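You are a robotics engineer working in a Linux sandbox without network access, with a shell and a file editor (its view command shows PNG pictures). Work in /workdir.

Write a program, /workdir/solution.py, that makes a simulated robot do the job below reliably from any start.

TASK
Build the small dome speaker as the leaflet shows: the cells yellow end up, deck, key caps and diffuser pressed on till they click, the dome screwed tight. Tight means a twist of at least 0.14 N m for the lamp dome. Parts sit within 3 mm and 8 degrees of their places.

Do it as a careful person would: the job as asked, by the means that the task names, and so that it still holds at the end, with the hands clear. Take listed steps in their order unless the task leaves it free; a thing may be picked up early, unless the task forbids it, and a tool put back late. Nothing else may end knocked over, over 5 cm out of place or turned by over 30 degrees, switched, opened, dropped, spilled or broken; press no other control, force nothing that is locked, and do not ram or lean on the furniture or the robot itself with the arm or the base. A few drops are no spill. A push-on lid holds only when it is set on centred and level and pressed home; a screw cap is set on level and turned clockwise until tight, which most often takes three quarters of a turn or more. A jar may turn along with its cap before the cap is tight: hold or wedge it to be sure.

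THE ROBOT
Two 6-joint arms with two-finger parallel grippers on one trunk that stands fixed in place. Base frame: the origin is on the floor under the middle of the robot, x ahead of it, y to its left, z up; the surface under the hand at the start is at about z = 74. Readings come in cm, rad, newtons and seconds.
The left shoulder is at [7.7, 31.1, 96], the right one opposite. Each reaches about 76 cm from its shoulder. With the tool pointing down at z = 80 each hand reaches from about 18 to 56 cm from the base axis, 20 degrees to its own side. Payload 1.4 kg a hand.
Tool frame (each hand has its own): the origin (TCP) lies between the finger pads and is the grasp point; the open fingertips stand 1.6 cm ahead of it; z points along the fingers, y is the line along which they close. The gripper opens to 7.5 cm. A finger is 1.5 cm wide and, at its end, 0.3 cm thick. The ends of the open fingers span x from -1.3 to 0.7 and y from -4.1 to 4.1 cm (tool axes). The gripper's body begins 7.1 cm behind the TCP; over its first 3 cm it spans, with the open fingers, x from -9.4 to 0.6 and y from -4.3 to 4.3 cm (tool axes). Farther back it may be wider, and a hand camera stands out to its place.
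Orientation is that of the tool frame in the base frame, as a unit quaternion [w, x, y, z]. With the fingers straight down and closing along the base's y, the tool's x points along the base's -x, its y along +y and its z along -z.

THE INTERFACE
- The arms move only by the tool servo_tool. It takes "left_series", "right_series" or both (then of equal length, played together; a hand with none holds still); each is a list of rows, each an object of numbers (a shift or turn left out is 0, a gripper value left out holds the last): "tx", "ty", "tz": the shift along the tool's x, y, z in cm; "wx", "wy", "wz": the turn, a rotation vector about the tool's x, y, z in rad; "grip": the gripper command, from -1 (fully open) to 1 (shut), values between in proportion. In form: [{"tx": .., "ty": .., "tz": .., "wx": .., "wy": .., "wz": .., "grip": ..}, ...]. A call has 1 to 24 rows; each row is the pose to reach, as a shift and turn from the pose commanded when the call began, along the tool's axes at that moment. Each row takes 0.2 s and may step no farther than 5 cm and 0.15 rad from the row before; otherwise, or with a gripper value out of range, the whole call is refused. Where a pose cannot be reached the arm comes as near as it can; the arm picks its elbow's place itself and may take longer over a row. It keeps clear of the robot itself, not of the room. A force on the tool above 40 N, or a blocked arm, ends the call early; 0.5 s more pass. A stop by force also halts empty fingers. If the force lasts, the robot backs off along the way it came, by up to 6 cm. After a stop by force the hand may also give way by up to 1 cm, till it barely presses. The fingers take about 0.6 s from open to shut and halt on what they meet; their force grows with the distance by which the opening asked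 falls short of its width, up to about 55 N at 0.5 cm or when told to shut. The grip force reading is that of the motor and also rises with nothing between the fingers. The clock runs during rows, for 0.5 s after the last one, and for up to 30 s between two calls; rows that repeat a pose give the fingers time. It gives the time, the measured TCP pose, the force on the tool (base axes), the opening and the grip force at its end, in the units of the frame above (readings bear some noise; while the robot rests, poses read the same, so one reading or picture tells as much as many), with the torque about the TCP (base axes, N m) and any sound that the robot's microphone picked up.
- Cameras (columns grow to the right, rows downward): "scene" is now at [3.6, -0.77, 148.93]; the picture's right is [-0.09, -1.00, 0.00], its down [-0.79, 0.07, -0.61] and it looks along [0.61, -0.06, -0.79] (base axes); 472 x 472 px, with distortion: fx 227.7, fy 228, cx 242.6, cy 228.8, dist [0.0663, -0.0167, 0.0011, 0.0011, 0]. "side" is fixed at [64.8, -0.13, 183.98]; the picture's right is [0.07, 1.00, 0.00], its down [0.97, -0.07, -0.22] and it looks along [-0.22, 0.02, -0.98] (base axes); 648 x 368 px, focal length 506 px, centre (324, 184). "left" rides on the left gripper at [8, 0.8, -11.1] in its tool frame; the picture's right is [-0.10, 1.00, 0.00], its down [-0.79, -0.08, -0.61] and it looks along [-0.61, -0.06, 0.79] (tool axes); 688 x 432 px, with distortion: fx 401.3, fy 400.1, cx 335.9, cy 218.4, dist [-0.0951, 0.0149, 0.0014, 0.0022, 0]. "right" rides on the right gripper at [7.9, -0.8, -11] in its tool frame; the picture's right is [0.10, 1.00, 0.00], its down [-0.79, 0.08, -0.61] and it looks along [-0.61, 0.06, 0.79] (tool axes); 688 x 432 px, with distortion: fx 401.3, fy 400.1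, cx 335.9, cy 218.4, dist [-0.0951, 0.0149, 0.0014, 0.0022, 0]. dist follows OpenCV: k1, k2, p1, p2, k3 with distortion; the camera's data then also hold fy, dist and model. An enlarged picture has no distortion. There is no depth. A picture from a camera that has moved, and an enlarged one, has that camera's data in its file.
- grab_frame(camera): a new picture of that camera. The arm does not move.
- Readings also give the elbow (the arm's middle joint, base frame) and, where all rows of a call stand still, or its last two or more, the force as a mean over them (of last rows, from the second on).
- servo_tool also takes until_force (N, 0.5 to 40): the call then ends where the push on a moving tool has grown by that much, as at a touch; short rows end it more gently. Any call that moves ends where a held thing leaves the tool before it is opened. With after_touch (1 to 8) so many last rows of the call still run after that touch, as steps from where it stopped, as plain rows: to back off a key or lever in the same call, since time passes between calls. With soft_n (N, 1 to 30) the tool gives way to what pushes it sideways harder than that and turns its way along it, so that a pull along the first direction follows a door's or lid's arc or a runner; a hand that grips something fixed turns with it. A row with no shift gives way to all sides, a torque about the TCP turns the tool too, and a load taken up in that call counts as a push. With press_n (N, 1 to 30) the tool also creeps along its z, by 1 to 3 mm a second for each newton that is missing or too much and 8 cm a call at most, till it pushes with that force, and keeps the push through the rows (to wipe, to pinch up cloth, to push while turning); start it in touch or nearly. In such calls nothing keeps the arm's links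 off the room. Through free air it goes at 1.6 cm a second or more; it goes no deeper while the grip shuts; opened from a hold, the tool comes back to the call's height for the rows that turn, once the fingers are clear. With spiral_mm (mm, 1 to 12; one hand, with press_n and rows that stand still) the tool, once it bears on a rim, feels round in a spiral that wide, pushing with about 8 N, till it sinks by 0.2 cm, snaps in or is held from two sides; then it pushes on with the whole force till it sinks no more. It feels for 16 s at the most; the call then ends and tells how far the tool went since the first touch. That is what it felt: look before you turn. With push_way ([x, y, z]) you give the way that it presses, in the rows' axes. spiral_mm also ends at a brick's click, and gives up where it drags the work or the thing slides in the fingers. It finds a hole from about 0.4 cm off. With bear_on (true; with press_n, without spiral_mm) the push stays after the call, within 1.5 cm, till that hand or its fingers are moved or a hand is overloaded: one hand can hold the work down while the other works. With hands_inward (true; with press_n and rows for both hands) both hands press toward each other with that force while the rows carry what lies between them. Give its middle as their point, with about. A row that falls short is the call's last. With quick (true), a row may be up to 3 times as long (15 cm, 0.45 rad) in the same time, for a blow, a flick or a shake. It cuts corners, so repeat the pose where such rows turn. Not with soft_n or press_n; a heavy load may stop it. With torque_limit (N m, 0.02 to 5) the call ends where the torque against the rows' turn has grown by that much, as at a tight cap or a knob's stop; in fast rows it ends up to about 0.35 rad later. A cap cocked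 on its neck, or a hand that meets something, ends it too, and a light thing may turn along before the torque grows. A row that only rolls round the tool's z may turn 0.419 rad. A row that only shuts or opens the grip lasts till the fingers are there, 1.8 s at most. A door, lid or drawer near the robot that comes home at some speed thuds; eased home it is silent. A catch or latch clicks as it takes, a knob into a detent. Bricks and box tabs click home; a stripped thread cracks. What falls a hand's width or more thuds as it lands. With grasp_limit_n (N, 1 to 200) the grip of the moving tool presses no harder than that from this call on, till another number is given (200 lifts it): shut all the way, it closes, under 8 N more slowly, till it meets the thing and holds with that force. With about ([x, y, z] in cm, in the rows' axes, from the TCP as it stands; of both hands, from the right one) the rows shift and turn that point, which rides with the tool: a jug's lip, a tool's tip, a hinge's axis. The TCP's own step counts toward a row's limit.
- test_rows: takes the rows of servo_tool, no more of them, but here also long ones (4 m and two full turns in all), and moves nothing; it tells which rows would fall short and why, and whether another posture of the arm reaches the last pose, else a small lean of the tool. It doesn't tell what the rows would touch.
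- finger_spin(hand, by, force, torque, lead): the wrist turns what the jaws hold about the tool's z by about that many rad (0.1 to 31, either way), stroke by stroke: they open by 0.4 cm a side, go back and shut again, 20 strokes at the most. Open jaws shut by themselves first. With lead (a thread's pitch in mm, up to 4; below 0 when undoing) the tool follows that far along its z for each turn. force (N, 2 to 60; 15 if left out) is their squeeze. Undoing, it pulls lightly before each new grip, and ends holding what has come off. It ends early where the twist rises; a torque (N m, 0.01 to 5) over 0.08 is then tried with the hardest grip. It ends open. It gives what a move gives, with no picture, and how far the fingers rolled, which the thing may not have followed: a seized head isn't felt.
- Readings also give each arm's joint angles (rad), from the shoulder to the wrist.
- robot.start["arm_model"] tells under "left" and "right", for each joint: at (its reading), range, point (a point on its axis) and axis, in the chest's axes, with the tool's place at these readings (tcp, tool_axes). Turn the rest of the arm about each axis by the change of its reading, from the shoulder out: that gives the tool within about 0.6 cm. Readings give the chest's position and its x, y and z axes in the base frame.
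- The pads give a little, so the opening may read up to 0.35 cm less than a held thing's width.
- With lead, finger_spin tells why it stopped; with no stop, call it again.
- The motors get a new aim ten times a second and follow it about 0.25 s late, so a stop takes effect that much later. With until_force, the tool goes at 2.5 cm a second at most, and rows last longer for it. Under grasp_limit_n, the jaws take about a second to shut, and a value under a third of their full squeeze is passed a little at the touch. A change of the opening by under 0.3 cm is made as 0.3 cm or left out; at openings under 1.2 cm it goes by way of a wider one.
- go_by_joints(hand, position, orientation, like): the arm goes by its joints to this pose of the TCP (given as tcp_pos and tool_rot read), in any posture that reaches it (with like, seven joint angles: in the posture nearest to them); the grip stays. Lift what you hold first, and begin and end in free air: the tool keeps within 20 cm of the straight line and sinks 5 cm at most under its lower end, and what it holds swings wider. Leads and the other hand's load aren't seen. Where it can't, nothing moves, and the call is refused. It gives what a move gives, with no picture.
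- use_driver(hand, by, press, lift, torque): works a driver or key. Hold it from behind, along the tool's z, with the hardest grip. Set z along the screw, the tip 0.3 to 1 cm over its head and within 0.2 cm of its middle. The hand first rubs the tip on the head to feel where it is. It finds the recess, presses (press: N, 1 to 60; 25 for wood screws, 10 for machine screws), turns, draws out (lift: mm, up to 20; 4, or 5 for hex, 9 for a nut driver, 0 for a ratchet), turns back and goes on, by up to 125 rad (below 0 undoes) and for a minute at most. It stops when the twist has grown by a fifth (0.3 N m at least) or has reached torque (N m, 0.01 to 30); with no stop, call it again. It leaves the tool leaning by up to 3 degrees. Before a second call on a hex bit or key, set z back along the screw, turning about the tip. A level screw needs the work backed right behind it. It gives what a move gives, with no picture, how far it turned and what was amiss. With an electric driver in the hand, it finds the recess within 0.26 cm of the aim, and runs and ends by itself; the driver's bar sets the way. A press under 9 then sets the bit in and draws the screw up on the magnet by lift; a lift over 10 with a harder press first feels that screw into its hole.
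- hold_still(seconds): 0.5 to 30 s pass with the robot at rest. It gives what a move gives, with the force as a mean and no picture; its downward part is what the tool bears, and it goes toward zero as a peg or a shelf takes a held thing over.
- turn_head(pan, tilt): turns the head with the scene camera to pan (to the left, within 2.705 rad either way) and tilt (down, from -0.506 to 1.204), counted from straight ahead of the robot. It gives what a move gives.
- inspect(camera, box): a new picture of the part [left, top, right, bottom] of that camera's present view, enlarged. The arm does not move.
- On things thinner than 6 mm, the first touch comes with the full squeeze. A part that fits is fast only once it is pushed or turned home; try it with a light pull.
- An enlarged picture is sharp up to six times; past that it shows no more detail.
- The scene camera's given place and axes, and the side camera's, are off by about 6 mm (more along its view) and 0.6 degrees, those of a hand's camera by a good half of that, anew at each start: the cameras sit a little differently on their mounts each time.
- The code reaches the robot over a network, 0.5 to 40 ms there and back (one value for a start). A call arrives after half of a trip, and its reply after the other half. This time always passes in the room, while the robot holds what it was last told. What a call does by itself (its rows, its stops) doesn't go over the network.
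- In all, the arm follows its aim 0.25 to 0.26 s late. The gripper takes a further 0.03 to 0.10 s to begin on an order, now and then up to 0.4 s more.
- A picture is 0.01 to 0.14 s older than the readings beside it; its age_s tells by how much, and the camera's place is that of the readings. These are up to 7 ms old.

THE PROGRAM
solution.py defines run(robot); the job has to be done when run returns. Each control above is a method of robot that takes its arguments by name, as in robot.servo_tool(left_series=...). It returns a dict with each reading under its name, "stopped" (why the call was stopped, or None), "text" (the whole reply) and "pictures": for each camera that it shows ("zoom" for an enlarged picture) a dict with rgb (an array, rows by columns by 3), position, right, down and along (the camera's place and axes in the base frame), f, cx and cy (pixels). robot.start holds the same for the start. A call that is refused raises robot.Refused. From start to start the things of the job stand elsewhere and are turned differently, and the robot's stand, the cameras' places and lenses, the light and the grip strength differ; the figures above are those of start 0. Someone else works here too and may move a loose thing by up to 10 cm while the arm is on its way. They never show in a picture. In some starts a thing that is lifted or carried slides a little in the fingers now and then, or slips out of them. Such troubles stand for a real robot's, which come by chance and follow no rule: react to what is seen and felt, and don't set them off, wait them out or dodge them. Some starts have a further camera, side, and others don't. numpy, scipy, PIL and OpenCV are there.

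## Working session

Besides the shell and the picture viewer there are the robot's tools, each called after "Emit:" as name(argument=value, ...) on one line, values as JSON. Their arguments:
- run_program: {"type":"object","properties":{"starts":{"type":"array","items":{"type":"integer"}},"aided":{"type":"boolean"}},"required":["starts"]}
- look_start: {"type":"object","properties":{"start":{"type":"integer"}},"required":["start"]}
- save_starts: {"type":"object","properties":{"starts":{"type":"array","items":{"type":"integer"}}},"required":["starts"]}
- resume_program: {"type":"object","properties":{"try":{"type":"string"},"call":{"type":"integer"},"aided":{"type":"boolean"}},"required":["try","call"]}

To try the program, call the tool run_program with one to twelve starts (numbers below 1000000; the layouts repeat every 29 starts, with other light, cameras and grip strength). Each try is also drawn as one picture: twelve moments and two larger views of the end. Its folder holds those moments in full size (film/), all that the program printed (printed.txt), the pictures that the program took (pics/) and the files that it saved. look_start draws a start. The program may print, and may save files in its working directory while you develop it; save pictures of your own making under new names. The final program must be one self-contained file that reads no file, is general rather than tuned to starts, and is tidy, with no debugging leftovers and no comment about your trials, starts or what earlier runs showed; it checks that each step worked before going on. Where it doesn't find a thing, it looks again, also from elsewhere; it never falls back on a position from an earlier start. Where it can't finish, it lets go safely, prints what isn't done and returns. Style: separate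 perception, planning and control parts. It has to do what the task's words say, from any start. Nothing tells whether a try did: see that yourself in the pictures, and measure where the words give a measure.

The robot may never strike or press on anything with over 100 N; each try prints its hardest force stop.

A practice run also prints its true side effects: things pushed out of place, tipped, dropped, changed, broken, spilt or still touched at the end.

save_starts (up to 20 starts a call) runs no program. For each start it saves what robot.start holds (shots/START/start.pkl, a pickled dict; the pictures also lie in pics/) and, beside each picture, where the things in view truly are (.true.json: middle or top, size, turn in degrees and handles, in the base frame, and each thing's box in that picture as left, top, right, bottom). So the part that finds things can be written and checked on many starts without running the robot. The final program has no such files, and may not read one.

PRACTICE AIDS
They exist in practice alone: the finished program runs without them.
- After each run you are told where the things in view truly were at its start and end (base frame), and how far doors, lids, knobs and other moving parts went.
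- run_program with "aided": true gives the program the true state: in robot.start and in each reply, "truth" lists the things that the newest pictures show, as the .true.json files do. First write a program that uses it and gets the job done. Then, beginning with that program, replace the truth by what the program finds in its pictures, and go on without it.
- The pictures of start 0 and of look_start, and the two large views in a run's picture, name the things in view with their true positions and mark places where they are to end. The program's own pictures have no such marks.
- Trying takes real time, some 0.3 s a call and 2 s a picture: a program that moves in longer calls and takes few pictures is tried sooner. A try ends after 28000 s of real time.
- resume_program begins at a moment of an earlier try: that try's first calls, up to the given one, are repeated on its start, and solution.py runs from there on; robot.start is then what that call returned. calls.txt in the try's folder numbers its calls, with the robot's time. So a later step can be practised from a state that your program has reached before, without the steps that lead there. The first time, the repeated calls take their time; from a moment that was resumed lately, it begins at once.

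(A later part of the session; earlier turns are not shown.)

```bash
cd /workdir; ls; wc -l src/* dev/*; cat mk.sh; cat dev/tail.py
```

```text
__pycache__
dev
mk.sh
pics
runs
shots
solution.py
src
start0
   110 src/00_head.py
    52 src/05_kin.py
   176 src/10_shape.py
    90 src/15_parts.py
    72 src/16_specs.py
   184 src/20_view.py
   182 src/22_fit.py
   359 src/25_world.py
   267 src/30_plan.py
   179 src/40_control.py
   343 src/50_build.py
    10 dev/an1.py
    42 dev/base.py
   650 dev/cal1.pkl
    15 dev/cal1.py
    33 dev/cal2.py
    17 dev/cal3.py
    16 dev/col.py
    89 dev/dims.py
    47 dev/exp1.py
    12 dev/exp2.py
    19 dev/exp_cal.py
    41 dev/exp_dome.py
    19 dev/exp_sag.py
    15 dev/find1.py
    19 dev/find2.py
    13 dev/find3.py
    25 dev/fing.py
    53 dev/fing2.py
    37 dev/kin.py
    15 dev/label.py
    17 dev/label2.py
    17 dev/label3.py
    12 dev/label4.py
    17 dev/mont.py
    18 dev/plan1.py
     7 dev/t1.py
    10 dev/t2.py
    10 dev/t3.py
    97 dev/tail.py
    49 dev/tk.py
    22 dev/tk2.py
  3477 total
#!/bin/bash
cd /workdir; cat src/*.py "$@" > solution.py; python3 -m py_compile solution.py && wc -l solution.py


# ---------------- development hooks ----------------
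import pickle, time, traceback, os
np.set_printoptions(precision=2, suppress=True, linewidth=200)
NAMES={'speaker foot':'foot','battery cell':'cell','circuit board':'board','spacer sleeve':'spacer','speaker driver':'driver','grille sleeve':'grille','lamp deck':'deck','power key cap':'red key cap','light key cap':'yellow key cap','light diffuser':'diffuser','lamp dome':'dome'}
class DBG: calls=0; truth=[]; pics=0; t0=time.time(); clock=0; last=None; world=None; overlay={}; all=[]; verbose=True
def say(*a):
    with open('log.txt','a') as f: print('[%d %.0fs]'%(DBG.calls,DBG.clock),*a,file=f)
def _ti(s,*a):
    Exception.__init__(s,*a); say('TROUBLE',*a); print(DBG.calls,*a)
Trouble.__init__=_ti
_SU=Belief.surprise
def _su(s,*a):
    r=_SU(s,*a)
    for m in DBG.all[::-1]+[DBG.last]:
        if m.frame is a[2]: m.surprise=r; break
    return r
Belief.surprise=_su
class Spy:
    def __init__(s,robot): s._r=robot; s.start=robot.start; s.Refused=robot.Refused
    def __getattr__(s,n):
        f=getattr(s._r,n)
        def g(**k):
            r=f(**k); DBG.calls+=1; DBG.clock=r.get('clock',DBG.clock)
            if n in('inspect','grab_frame'): DBG.truth=r.get('truth',[]); DBG.pics+=1
            else:
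                extra=[l for l in r['text'].split('\n') if l.strip() and not l.startswith(('clock','left_','right_','chest','head pan','left joints','right joints','stops so far'))]
                if extra: say('TEXT',n,' | '.join(extra)[:300])
            return r
        return g
def _truth_of(part):
    ts=[t for t in DBG.truth if NAMES.get(t['name'])==part.name]
    if not ts: return None
    return min(ts,key=lambda t:np.linalg.norm(np.array(t['centre'])-part.middle()))
_M=Match.__init__
def _mi(s,*a,**k): _M(s,*a,**k); s.guess=a[2]; DBG.last=s; DBG.all.append(s)
Match.__init__=_mi
def _draw(view,m,ok):
    key=id(view)
    if key not in DBG.overlay:
        DBG.overlay={key:(view,DBG.calls,(255*(view.rgb/255.)**0.6).astype(np.uint8))}|dict(list(DBG.overlay.items())[:2])
    _,n,im=DBG.overlay[key]
    o=Outline(view,m.shape,m.frame,m.others)
    if o.count:
        for p in o.place(m.frame)[0]: cv2.circle(im,tuple(np.round(p*16).astype(int)),12,(0,255,0) if ok else (255,0,0),-1,cv2.LINE_AA,4)
    cv2.imwrite('ov_%04d_%d.jpg'%(n,view.serial),im[::-1,::-1,::-1],[1,88])
_V=View.__init__
def _vi(s,p): _V(s,p); s.serial=DBG.pics
View.__init__=_vi
_S=World.sight
def _side(camera): return camera.parent.side[0] if camera.parent else 'h'
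def _sight(s,camera,view,part,*a,**k):
    guess=s.belief.predict(camera,part)[0]; DBG.all=[]; r=_S(s,camera,view,part,*a,**k); ok=r>0
    ms=[m for m in DBG.all if hasattr(m,'surprise')] or DBG.all; m=ms[-1]
    if r==0: return r
    t=_truth_of(part); d=difference(guess,m.frame)
    say('  sight p%d'%view.serial,_side(camera),part.name,('OK2' if len(DBG.all)==2 or len(ms)==2 else 'OK') if ok else 'NO','sc %.2f n %.0f col %.2f sur %s'%(m.score,m.samples,m.colour_score(),'/'.join('%.0f'%getattr(x,'surprise',-1) for x in ms)),'d',d[:3],(d[3:]/DEG).round(1),
        *(('err',part.middle()-t['centre'],'yaw %.1f'%(wrap(yaw_of(part.pose())-t['yaw']*DEG)/DEG) if part.design.keyed else '','lean %.1f/%s'%(lean_of(part.pose())/DEG,t['tilt'])) if t else ()))
    _draw(view,m,ok); return r
World.sight=_sight
_F=World.sight_fingers
def _sf(s,camera,view,owner):
    ok=_F(s,camera,view,owner); m=DBG.last; d=difference(m.guess,m.frame)
    if m.samples: say('  fingers p%d'%view.serial,_side(camera),owner.side[0],'OK' if ok else 'NO','sc %.2f n %.0f sur %.0f'%(m.score,m.samples,getattr(m,'surprise',-1)),'d',d[:3],(d[3:]/DEG).round(1)); _draw(view,m,ok)
    return ok
World.sight_fingers=_sf
def _wrap(cls,name,show):
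    f=getattr(cls,name)
    def g(s,*a,**k):
        r=f(s,*a,**k); show(s,r,*a,**k); return r
    setattr(cls,name,g)
def _ht(tool): return '%s h%.0f t%.0f'%(tool[:3,3],np.degrees(np.arctan2(-tool[0,1],tool[1,1])),np.degrees(np.arcsin(-tool[2,0])))
_wrap(World,'find',lambda s,r,part,*a,**k: say('find',part.name,r,part.middle(),'%.0f'%(yaw_of(part.pose())/DEG)))
_wrap(Arm,'travel',lambda s,r,goal,*a,**k: say('travel',s.hand.side[0],_ht(goal),'miss',(s.hand.pose()-goal)[:3,3],'gap',s.hand.gap))
_wrap(Arm,'lower',lambda s,r,goal,point,height,*a,**k: say('lower',s.hand.side[0],'to %.2f left %.2f'%(height,r),'miss',apply(s.hand.pose(),point)-apply(goal,point),difference(goal,s.hand.pose())[3:]/DEG,'F',s.hand.force))
_wrap(World,'look_at_fingers',lambda s,r,h: say('mount',h.side,h.has_seen_fingers,'%.2f'%DBG.last.score,s.belief[h.camera][:3]))
_wrap(Arm,'clamp',lambda s,r,*a,**k: say('clamp gap',s.hand.gap))
_wrap(Arm,'twist',lambda s,r,axis,sweep,push,*a: say('twist %.2f sweep %.0f push'%(r,sweep/DEG),push))
def _step(name):
    f=getattr(Assembly,name)
    def g(s,part):
        say('STEP',name,part.name); f(s,part)
        say('DONE',part.name,difference(pose(part.design.seat),part.local()),[(t['name'],t['centre'],t['yaw']) for t in DBG.truth if NAMES.get(t['name']) in (part.name,'foot','deck')])
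    setattr(Assembly,name,g)
for n in ('bring_foot','fit','tighten'): _step(n)
_P=Arm.play
def _play(s,commands,*a,**k):
    r=_P(s,commands,*a,**k)
    with open('steps.txt','a') as f: print(DBG.calls,s.hand.side[0],len(commands),'read',s.hand.reading[:3,3],'lag',(s.hand.reading-s.command)[:3,3],difference(s.command,s.hand.reading)[3:]/DEG,'F',s.hand.force,'T',s.hand.torque,'gap',s.hand.gap,file=f)
    return r
Arm.play=_play
_run=run
def run(robot):
    try: _run(Spy(robot))
    except Exception: say('EXC',traceback.format_exc()); print('EXC',traceback.format_exc()[-300:])
    say('end; pictures',DBG.pics,'cpu %.0f'%time.process_time(),'real %.0f'%(time.time()-DBG.t0))
```

```bash
cd /workdir; cat src/00_head* src/05_kin* src/10_shape* 
```

```text
"""Builds the small dome speaker of the leaflet with two arms.

The file has five parts: geometry helpers, the shapes of the parts, perception,
motion planning and arm control, and the assembly itself.
Lengths are in cm, angles in rad, poses are 4 x 4 matrices.
"""
from copy import copy
from dataclasses import dataclass
from functools import lru_cache
from itertools import product

import cv2
import numpy as np
from scipy.spatial import ConvexHull
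from scipy.spatial.distance import cdist
from scipy.spatial.transform import Rotation

DEG = np.pi / 180


# ======================================================================
# Geometry helpers
# ======================================================================

def rot(vector):
    return cv2.Rodrigues(np.array(vector, float))[0]


def rotvec(matrix):
    skew = 0.5 * np.array([matrix[2, 1] - matrix[1, 2], matrix[0, 2] - matrix[2, 0], matrix[1, 0] - matrix[0, 1]])
    sine, cosine = np.sqrt(skew @ skew), 0.5 * (matrix[0, 0] + matrix[1, 1] + matrix[2, 2] - 1)
    if cosine < -0.9:
        return Rotation.from_matrix(matrix).as_rotvec()
    return skew * np.arctan2(sine, cosine) / max(sine, 1e-12)


def pose(position=(0, 0, 0), rotation=None):
    out = np.eye(4)
    out[:3, 3] = position
    if rotation is not None:
        out[:3, :3] = rotation
    return out


def upright(x, y, z, yaw=0.0):
    return pose((x, y, z), rot((0, 0, yaw)))


def inverse(frame):
    return pose(-frame[:3, :3].T @ frame[:3, 3], frame[:3, :3].T)


def apply(frame, points):
    return np.asarray(points, float) @ frame[:3, :3].T + frame[:3, 3]


def shifted(frame, shift):
    """The frame moved along the axes of its parent."""
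    return pose(frame[:3, 3] + shift, frame[:3, :3])


def nudged(frame, step):
    """The frame shifted (step[:3]) and turned (step[3:]) along its own axes."""
    return frame @ pose(step[:3], rot(step[3:]))


def turned_about(frame, point, angle):
    """The frame turned counterclockwise about the vertical through a point."""
    return upright(*point, angle) @ shifted(frame, -point)


def difference(frame, other):
    """The step that nudges frame into other."""
    between = inverse(frame) @ other
    return np.r_[between[:3, 3], rotvec(between[:3, :3])]


def unit(vectors):
    vectors = np.asarray(vectors, float)
    return vectors / (np.linalg.norm(vectors, axis=-1, keepdims=True) + 1e-12)


def wrap(angle):
    return (angle + np.pi) % (2 * np.pi) - np.pi


def yaw_of(frame):
    return float(np.arctan2(frame[1, 0] - frame[0, 1], frame[0, 0] + frame[1, 1]))


def lean_of(frame):
    return float(np.arccos(np.clip(frame[2, 2], -1, 1)))


def turn_between(a, b):
    """The shortest rotation that takes direction a to direction b."""
    a, b = unit(a), unit(b)
    axis = np.cross(a, b)
    return rot(unit(axis) * np.arctan2(np.linalg.norm(axis), a @ b))


def variances(*sigmas):
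    return np.diag(np.square(sigmas, dtype=float))


def spread_about(frame, pivot, sigmas):
    """Covariance along a frame's own axes of shifts along, and turns about a pivot in, its parent's axes."""
    back = frame[:3, :3].T
    carry = np.block([[back, back @ np.cross(np.eye(3), frame[:3, 3] - pivot).T], [np.zeros((3, 3)), back]])
    return carry @ variances(*sigmas) @ carry.T


def hand_rotation(heading, tilt):
    """Fingers down with their jaws level, leaning forward by tilt toward heading; the camera is behind them."""
    return rot((0, 0, heading)) @ np.diag([-1.0, 1.0, -1.0]) @ rot((0, -tilt, 0))


class Kinematics:
    """The six joints of one arm, from the model that the robot gives."""

    JOINTS = [0, 1, 3, 4, 5, 6]

    def __init__(self, start, side):
        model = start["arm_model"][side]
        chest = pose(start["chest position"], np.transpose(start["chest axes"]))
        self.zero = np.array(model["at"], float)[self.JOINTS]
        self.limits = np.array(model["range"], float)[self.JOINTS]
        self.points = apply(chest, model["point"])[self.JOINTS]
        self.axes = unit(np.array(model["axis"]) @ chest[:3, :3].T)[self.JOINTS]
        tool = chest @ pose(model["tcp"], np.transpose(model["tool_axes"]))
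        self.tool = pose(tool[:3, 3], Rotation.from_matrix(tool[:3, :3]).as_matrix())
        self.base = self.points[0, :2]

    def forward(self, joints):
        """The tool's pose, its Jacobian (base axes) and the places of the joints."""
        turn, shift, axes, points = np.eye(3), np.zeros(3), np.empty((6, 3)), np.empty((6, 3))
        for i, angle in enumerate(joints - self.zero):
            axes[i], points[i] = turn @ self.axes[i], turn @ self.points[i] + shift
            turn = turn @ rot(self.axes[i] * angle)
            shift = points[i] - turn @ self.points[i]
        tool = pose(shift, turn) @ self.tool
        return tool, np.vstack([np.cross(axes, tool[:3, 3] - points).T, axes.T]), points

    def bearing(self, position):
        return float(np.arctan2(position[1] - self.base[1], position[0] - self.base[0]))

    def solve(self, target, joints=None):
        """Joint angles for a tool pose, elbow up, or None. They may lie outside the limits."""
        if joints is None:
            swing = self.axes[0, 2] * (self.bearing(target[:3, 3]) - self.bearing(self.tool[:3, 3]))
            joints = np.array([self.zero[0] + swing, 0.6, 1.2, 1.1, 1.57, 0.0])
            joints[5] = difference(self.forward(joints)[0], target)[5] * (self.axes[5] @ self.tool[:3, 2])
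        scale = np.array([1, 1, 1, 20, 20, 20.0])
        for _ in range(25):
            tool, jacobian, _ = self.forward(joints)
            miss = scale * np.r_[target[:3, 3] - tool[:3, 3], rotvec(target[:3, :3] @ tool[:3, :3].T)]
            if miss @ miss < 1e-6:
                return np.r_[joints[:5], wrap(joints[5])]
            jacobian = jacobian * scale[:, None]
            step = np.linalg.solve(jacobian.T @ jacobian + 0.3 * np.eye(6), jacobian.T @ miss)
            joints = joints + step * min(1.0, 0.5 / np.abs(step).max())
        return None


# ======================================================================
# Shapes
# ======================================================================

# Rough looks of the materials (RGB); "any" is a surface of unknown look.
COLOURS = {
    "any": (128, 128, 128), "dark": (42, 43, 47), "black": (25, 26, 26), "slate": (56, 58, 64),
    "white": (150, 148, 142), "steel": (110, 107, 95), "zinc": (75, 72, 61),
    "green": (22, 88, 47), "blue": (38, 58, 100), "yellow": (155, 120, 28),
    "orange": (120, 67, 25), "red": (125, 30, 25), "purple": (68, 54, 98),
    "cyan": (28, 105, 120), "lime": (40, 130, 60), "pink": (125, 45, 100),
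    "finger": (45, 43, 42), "ground": (145, 135, 118),
}
COLOUR_ID = {name: index for index, name in enumerate(COLOURS)}
UNKNOWN, GROUND = COLOUR_ID["any"], COLOUR_ID["ground"]


class Shape:
    """A rigid thing made of turned profiles and convex blocks, in its own frame."""

    def __init__(self):
        self.cones = []    # cx, cy, r0, z0, r1, z1, colour, drilled, weight
        self.rings = []    # cx, cy, r, z, outward r, outward z, weight
        self.blocks = []   # (planes, colour)
        self.lines = []    # (start, end, outward direction, weight)
        self.holes = []    # cx, cy, r
        self.radius = self.height = 0.0

    def turned(self, profile, at=(0, 0), drilled=False, weight=1.0):
        """Adds a body of revolution.

        The profile lists (r, z, colour up to the next point[, weight of the edge]) and
        runs outward along the bottom, up the outside and inward along the top.
        """
        points = np.array([p[:2] for p in profile], float)
        self.radius = max(self.radius, np.hypot(*at) + points[:, 0].max())
        self.height = max(self.height, points[:, 1].max())
        steps = np.diff(points, axis=0)
        normals = unit(np.c_[steps[:, 1], -steps[:, 0]])
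        for i in range(len(steps)):
            self.cones.append((*at, *points[i], *points[i + 1], COLOUR_ID[profile[i][2]], drilled, weight))
        for i, (r, z) in enumerate(points):
            outward = unit(normals[max(i - 1, 0)] + normals[min(i, len(steps) - 1)])
            ring_weight = weight * (profile[i][3] if len(profile[i]) > 3 else 1.0)
            if r > 0 and ring_weight > 0:
                self.rings.append((*at, r, z, *outward, ring_weight))
        return self

    def hole(self, at, radius, bottom, top, colour):
        self.holes.append((*at, radius))
        return self.turned([(radius, top, colour), (radius, bottom, colour, 0.5)], at)

    def block(self, corners, colour, edges=(), weight=1.0):
        corners = np.asarray(corners, float)
        self.radius = max(self.radius, np.hypot(*corners[:, :2].T).max())
        self.height = max(self.height, corners[:, 2].max())
        planes = np.unique(np.round(ConvexHull(corners).equations, 5), axis=0)
        self.blocks.append((planes, COLOUR_ID[colour]))
        for i, j in edges:
            middle = (corners[i] + corners[j]) / 2
            touching = np.abs(planes[:, :3] @ middle + planes[:, 3]) < 1e-3
            if touching.any():
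                self.lines.append((corners[i], corners[j], unit(planes[touching, :3].sum(0)), weight))
        return self

    def box(self, at, half, bottom, top, colour, weight=1.0):
        corners = [(at[0] + sx * half[0], at[1] + sy * half[1], z)
                   for z in (top, bottom) for sx, sy in ((1, 1), (-1, 1), (-1, -1), (1, -1))]
        edges = [(i, (i + 1) % 4) for i in range(4)]
        if top - bottom > 0.3:
            edges += [(i, i + 4) for i in range(4)] + [(i + 4, (i + 1) % 4 + 4) for i in range(4)]
        return self.block(corners, colour, edges, weight)

    def core(self):
        """The turned bodies on the axis alone, which look the same at every heading."""
        core = Shape()
        core.cones, core.rings = ([row for row in rows if row[0] == row[1] == 0] for rows in (self.cones, self.rings))
        core.radius, core.height = self.radius, max(ring[3] for ring in core.rings)
        return core

    def details(self):
        """The same bodies with only those edges that show the heading."""
        details = copy(self)
        details.rings = [ring for ring in self.rings if ring[0] or ring[1]]
        details.cones = [cone if cone[0] or cone[1] else (*cone[:-1], 0.0) for cone in self.cones]
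        return details

    def main_colour(self):
        _, _, r0, z0, r1, z1, colours, _, _ = np.array(self.cones, float).T
        return int(np.bincount(colours.astype(int), (r0 + r1) * np.hypot(r1 - r0, z1 - z0))[1:].argmax()) + 1

    def corners(self):
        """Points on the rims of a cylinder around the shape."""
        angles = np.arange(12) * np.pi / 6
        return np.array([(self.radius * np.cos(a), self.radius * np.sin(a), z)
                         for a in angles for z in (0, self.height)])

    def cast(self, eye, rays):
        """For rays eye + t * ray: the t of the first hit (inf for none) and the colour there."""
        best = np.full(len(rays), np.inf)
        colour = np.full(len(rays), GROUND)
        if self.cones:
            hits, colours = self._cast_cones(eye, rays)
            first = hits.argmin(1)
            best = hits[np.arange(len(rays)), first]
            colour = np.where(np.isfinite(best), colours[first], GROUND)
        for planes, block_colour in self.blocks:
            slope = rays @ planes[:, :3].T
            slope = np.where(np.abs(slope) < 1e-9, 1e-9, slope)
            t = -(planes[:, :3] @ eye + planes[:, 3]) / slope
            enter = np.where(slope < 0, t, -np.inf).max(1)
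            leave = np.where(slope > 0, t, np.inf).min(1)
            hit = (enter < leave) & (enter > 0) & (enter < best)
            best = np.where(hit, enter, best)
            colour = np.where(hit, block_colour, colour)
        return best, colour

    def _cast_cones(self, eye, rays):
        cx, cy, r0, z0, r1, z1, colours, drilled, _ = np.array(self.cones, float).T
        dx, dy, dz = (rays[:, i:i + 1] for i in range(3))
        ox, oy, flat = eye[0] - cx, eye[1] - cy, np.abs(z1 - z0) < 1e-6
        slope = (r1 - r0) / np.where(flat, 1.0, z1 - z0)
        radius = r0 + slope * (eye[2] - z0)
        a = dx * dx + dy * dy - (slope * dz) ** 2
        b = ox * dx + oy * dy - radius * slope * dz
        c = ox * ox + oy * oy - radius * radius
        hits = np.full(a.shape, np.inf)
        with np.errstate(invalid="ignore", divide="ignore"):
            root = np.sqrt(b * b - a * c)
            for sign in (-1, 1):
                t = np.where(flat, (z0 - eye[2]) / dz, (-b + sign * root) / a)
                z, r = eye[2] + t * dz, np.hypot(ox + t * dx, oy + t * dy)
                inside = np.where(flat, (r - r0) * (r - r1) <= 0, (z - z0) * (z - z1) <= 0) & (t > 0)
                for hx, hy, hr in self.holes:
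                    inside &= (drilled == 0) | (np.hypot(eye[0] + t * dx - hx, eye[1] + t * dy - hy) > hr)
                hits = np.where(inside & (t < hits), t, hits)
        return hits, colours.astype(int)

    def edges(self, eye, spacing):
        """Samples of all edges and outlines seen from eye, hidden ones included.

        Returns points, directions along the edge, outward directions, weights and edge numbers.
        """
        runs = []
        for cx, cy, r, z, out_r, out_z, weight in self.rings:
            count = int(np.clip(2 * np.pi * r / spacing, 10, 160))
            angle = np.arange(count) * 2 * np.pi / count
            c, s, one = np.cos(angle), np.sin(angle), np.ones(count)
            runs.append((np.c_[cx + r * c, cy + r * s, z * one], np.c_[-s, c, 0 * one],
                         np.c_[out_r * c, out_r * s, out_z * one], weight * one))
        for start, end, outward, weight in self.lines + self._outlines(eye):
            length = np.linalg.norm(end - start) / spacing
            count = int(np.clip(length, 1, 60))
            share = (np.arange(count)[:, None] + 0.5) / count
            runs.append((start + share * (end - start), np.tile(unit(end - start), (count, 1)),
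                         np.tile(outward, (count, 1)), np.full(count, weight * min(1.0, length))))
        numbers = np.concatenate([np.full(len(run[0]), i) for i, run in enumerate(runs)])
        return (*(np.concatenate(column) for column in zip(*runs)), numbers)

    def _outlines(self, eye):
        lines = []
        for cx, cy, r0, z0, r1, z1, _, _, weight in self.cones:
            if z1 - z0 < 0.12 or weight == 0:
                continue
            out_r, out_z = unit((z1 - z0, r0 - r1))
            cosine = (r0 - out_z * (eye[2] - z0) / out_r) / (np.hypot(eye[0] - cx, eye[1] - cy) + 1e-9)
            if abs(cosine) >= 1:
                continue
            for sign in (-1, 1):
                angle = np.arctan2(eye[1] - cy, eye[0] - cx) + sign * np.arccos(cosine)
                c, s = np.cos(angle), np.sin(angle)
                lines.append((np.array([cx + r0 * c, cy + r0 * s, z0]), np.array([cx + r1 * c, cy + r1 * s, z1]),
                              np.array([out_r * c, out_r * s, out_z]), weight))
        return lines
```

```bash
cd /workdir; cat src/15_parts* src/16_specs* 
```

```text
TABLE, TRAY_FLOOR, TRAY_RIM = 74.0, 0.4, 1.4
POST_X, POST_TOP, SHOULDER = 3.2, 10.5, 5.48
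CUP_X, CUP_Y, CUP_TOP, FOOT_FLOOR, FOOT_LEDGE = 1.35, -2.0, 3.22, 1.82, 1.0
STEM_X, STEM_Y, DECK_FLOOR, DECK_SEAT = 1.9, -3.29, 1.0, 9.52


def foot_shape():
    shape = Shape().turned([(0, 0.4, "dark"), (4.68, 0.4, "dark", 0.6), (4.68, FOOT_LEDGE, "dark"),
                            (4.33, FOOT_LEDGE, "dark", 0.5), (4.33, 1.6, "dark"),
                            (4.13, FOOT_FLOOR, "dark"), (0, FOOT_FLOOR, "dark")])
    for side in (-1, 1):
        shape.turned([(0.58, FOOT_FLOOR, "dark"), (0.58, SHOULDER, "dark"), (0.29, SHOULDER, "steel"),
                      (0.29, 10.38, "any"), (0.16, POST_TOP, "any"), (0, POST_TOP, "any")], (side * POST_X, 0))
        shape.turned([(1.285, FOOT_FLOOR, "white"), (1.285, CUP_TOP, "white"), (1.03, CUP_TOP, "white"),
                      (0.91, 3.1, "any"), (0.91, FOOT_FLOOR, "dark")], (side * CUP_X, CUP_Y))
    return shape


def cell_shape():
    return Shape().turned([(0, 0, "blue"), (0.875, 0, "blue"), (0.875, 2.7, "yellow"), (0.89, 3.35, "yellow"),
                           (0.35, 3.35, "any"), (0.35, 3.45, "any"), (0, 3.45, "any")])


def board_shape():
    shape = Shape().turned([(0, 0, "green"), (4, 0, "green", 0.5), (4, 0.16, "green"), (0, 0.16, "green")],
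                           drilled=True)
    for side in (-1, 1):
        shape.hole((side * POST_X, 0), 0.35, 0, 0.16, "green")
    shape.box((0, 0), (0.92, 0.93), 0.16, 1.5, "steel", 0.5)
    for at, half in (((-0.2, -2.56), (0.59, 0.45)), ((-2.24, -1.56), (0.35, 0.25)),
                     ((1.86, -1.56), (0.25, 0.45)), ((0, 2.3), (0.5, 0.3))):
        shape.box(at, half, 0.16, 0.28, "black")
    return shape


def spacer_shape():
    return Shape().turned([(0.34, 0, "orange"), (0.645, 0, "orange"), (0.645, 1.6, "orange"),
                           (0.42, 1.6, "orange"), (0.34, 1.52, "orange"), (0.34, 0, "orange", 0)])


def driver_shape():
    shape = Shape().turned([(0, 0, "zinc"), (4, 0, "zinc", 0.5), (4, 0.3, "zinc"), (2.5, 0.3, "any"),
                            (1.6, 1.06, "black", 0), (1.69, 1.06, "black"), (1.69, 1.94, "black"),
                            (1.6, 2.0, "black", 0), (0, 2.0, "black")], drilled=True)
    for side in (-1, 1):
        shape.hole((side * POST_X, 0), 0.34, 0, 0.3, "zinc")
    # The strokes of its label, "4 ohm", show its heading better than the holes do.
    for left, right, low, high in ((-0.8, -0.68, -0.27, 0.26), (-1.03, -0.8, -0.18, -0.07), (0.03, 0.16, -0.26, 0.28),
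                                   *[(x, x + 0.12, -0.26, 0.13) for x in (0.275, 0.47, 0.69, 0.91)]):
        shape.box(((left + right) / 2, (low + high) / 2), ((right - left) / 2, (high - low) / 2), 2.0, 2.02, "white")
    return shape.turned([(0.21, 2.0, "white", 0), (0.21, 2.02, "white"), (0.09, 2.02, "white", 0.5)], (-0.22, -0.06))


def grille_shape():
    return Shape().turned([(4.4, 0, "slate"), (4.7, 0, "slate"), (4.7, 9, "slate"), (4.4, 9, "slate"),
                           (4.4, 0, "slate", 0)])


def deck_shape():
    top = DECK_FLOOR
    shape = Shape().turned([(0, 0, "dark"), (4.3, 0, "dark", 0.3), (4.3, 0.4, "dark", 0), (4.7, 0.4, "dark"),
                            (4.7, top, "dark"), (2.45, top, "dark"), (2.45, 2.0, "dark"), (2.35, 2.1, "dark"),
                            (2.1, 2.1, "dark"), (2.1, top, "dark"), (0.29, top, "dark"), (0.29, 1.8, "dark"),
                            (0.22, 1.87, "dark"), (0, 1.87, "dark")], drilled=True)
    for side, colour in ((-1, "red"), (1, "yellow")):
        shape.hole((side * POST_X, 0), 0.34, 0, top, "dark")
        shape.turned([(0.2, top, colour), (0.2, 1.5, colour), (0.14, 1.56, colour), (0, 1.56, colour)],
                     (side * STEM_X, STEM_Y))
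    for i, colour in enumerate(("red", "orange", "yellow", "lime", "cyan", "blue", "purple", "pink")):
        at = 1.65 * np.array([np.cos(i * np.pi / 4), np.sin(i * np.pi / 4)])
        shape.box(at, (0.22, 0.22), top, top + 0.06, colour)
    return shape


def cap_shape(colour):
    return Shape().turned([(0, 0, colour), (0.595, 0, colour), (0.595, 1.0, colour), (0.5, 1.1, colour),
                           (0, 1.1, colour)])


def diffuser_shape():
    return Shape().turned([(0, 0, "white"), (1.1, 0, "white"), (1.1, 2.6, "white", 0.2), (0.6, 3.8, "white"),
                           (0, 3.8, "white")])


def dome_shape():
    crown = [(2.73 * np.cos(a), 3.67 + 2.73 * np.sin(a), "purple", 0) for a in np.linspace(0, np.pi / 2, 9)]
    return Shape().turned([(0, 0, "purple"), (2.78, 0, "purple"), (2.78, 1.2, "purple", 0.3),
                           (2.73, 1.2, "purple", 0)] + crown)


# A finger in the tool's frame, from its tip up: z, x of its slanted edge, and how far its inner
# and outer faces lie beyond the opening. Its straight edge is at x = FINGER_BACK.
FINGER = np.array([(1.55, -0.5, -0.04, 0.26), (-1.1, -2.92, 0.04, 0.72), (-3.5, -5.12, 0.2, 1.72),
                   (-5.0, -7.2, 0.3, 2.7), (-6.9, -9.4, 0.3, 2.9)])
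FINGER_BACK, FINGER_TIP, FULL_GAP = 0.6, 1.55, 7.5


def fingers_shape(gap):
    shape = Shape()
    for side in (-1, 1):
        for level in range(len(FINGER) - 1):
            corners = [(x, side * (gap / 2 + y), z) for z, front, inner, outer in FINGER[level:level + 2]
                       for x, y in ((FINGER_BACK, inner), (FINGER_BACK, outer), (front, outer), (front, inner))]
            edges = [(i, i + 4) for i in range(4)] * (level < 2) + [(i, (i + 1) % 4) for i in range(4)] * (level < 1)
            shape.block(corners, "finger", edges)
    return shape


@dataclass
class Design:
    """What is known of a part beforehand, in its own frame."""

    name: str
    shape: Shape
    solids: list            # x, y, inner radius, outer radius, bottom, top
    width: float            # between the jaws
    grip_height: float      # of the fingertips
    seat: tuple = (0, 0, 0)  # in the foot's frame
    entry: float = 0.0      # how far over its seat it meets what guides it
    keyed: bool = False     # its heading matters
    clicks: bool = False
    proud: float = 0.0      # how far over its seat it rests before it is pressed or screwed home

    def headroom(self):
        """How far over its seat it clears the whole speaker."""
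        return max(self.entry, POST_TOP - self.seat[2])


def designs():
    """The parts in the leaflet's order."""
    board_top = SHOULDER + 0.16
    deck_top = DECK_SEAT + DECK_FLOOR
    foot = [(0, 0, 0, 4.7, 0, FOOT_FLOOR)]
    for side in (-1, 1):
        foot += [(side * POST_X, 0, 0, 0.58, 0, SHOULDER), (side * POST_X, 0, 0, 0.29, 0, POST_TOP),
                 (side * CUP_X, CUP_Y, 0, 1.29, 0, CUP_TOP)]
    deck = [(0, 0, 0, 4.7, 0, DECK_FLOOR), (0, 0, 2.1, 2.45, 0, 2.1), (0, 0, 0, 0.29, 0, 1.87)]
    deck += [(side * STEM_X, STEM_Y, 0, 0.2, 0, 1.56) for side in (-1, 1)]
    return [
        Design("foot", foot_shape(), foot, 0.58, 8.0, keyed=True),
        *[Design("cell", cell_shape(), [(0, 0, 0, 0.88, 0, 3.45)], 1.75, 2.0,
                 (side * CUP_X, CUP_Y, FOOT_FLOOR), CUP_TOP - FOOT_FLOOR) for side in (-1, 1)],
        Design("board", board_shape(), [(0, 0, 0, 4, 0, 0.2), (0, 0, 0, 0.95, 0, 1.5)], 1.85, 0.5,
               (0, 0, SHOULDER), POST_TOP - SHOULDER, keyed=True),
        *[Design("spacer", spacer_shape(), [(0, 0, 0, 0.645, 0, 1.6)], 1.29, 0.45,
                 (side * POST_X, 0, board_top), POST_TOP - board_top) for side in (-1, 1)],
        Design("driver", driver_shape(), [(0, 0, 0, 4, 0, 0.3), (0, 0, 0, 1.69, 0, 1.95)], 3.38, 1.05,
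               (0, 0, board_top + 1.6), POST_TOP - board_top - 1.6, keyed=True),
        Design("grille", grille_shape(), [(0, 0, 4.4, 4.7, 0, 9)], 0.3, 7.3,
               (0, 0, FOOT_LEDGE), FOOT_FLOOR - FOOT_LEDGE),
        Design("deck", deck_shape(), deck, 4.9, 1.25, (0, 0, DECK_SEAT), POST_TOP - DECK_SEAT,
               keyed=True, clicks=True, proud=0.1),
        *[Design(colour + " key cap", cap_shape(colour), [(0, 0, 0, 0.6, 0, 1.1)], 1.19, 0.3,
                 (side * STEM_X, STEM_Y, deck_top), 0.65, clicks=True, proud=0.1)
          for side, colour in ((-1, "red"), (1, "yellow"))],
        Design("diffuser", diffuser_shape(), [(0, 0, 0, 1.1, 0, 3.8)], 2.2, 1.4, (0, 0, deck_top), 0.95,
               clicks=True, proud=0.15),
        Design("dome", dome_shape(), [(0, 0, 0, 2.78, 0, 5.2), (0, 0, 0, 1.9, 0, 6.4)], 5.46, 2.1,
               (0, 0, deck_top), 1.1, proud=0.6),
    ]
```

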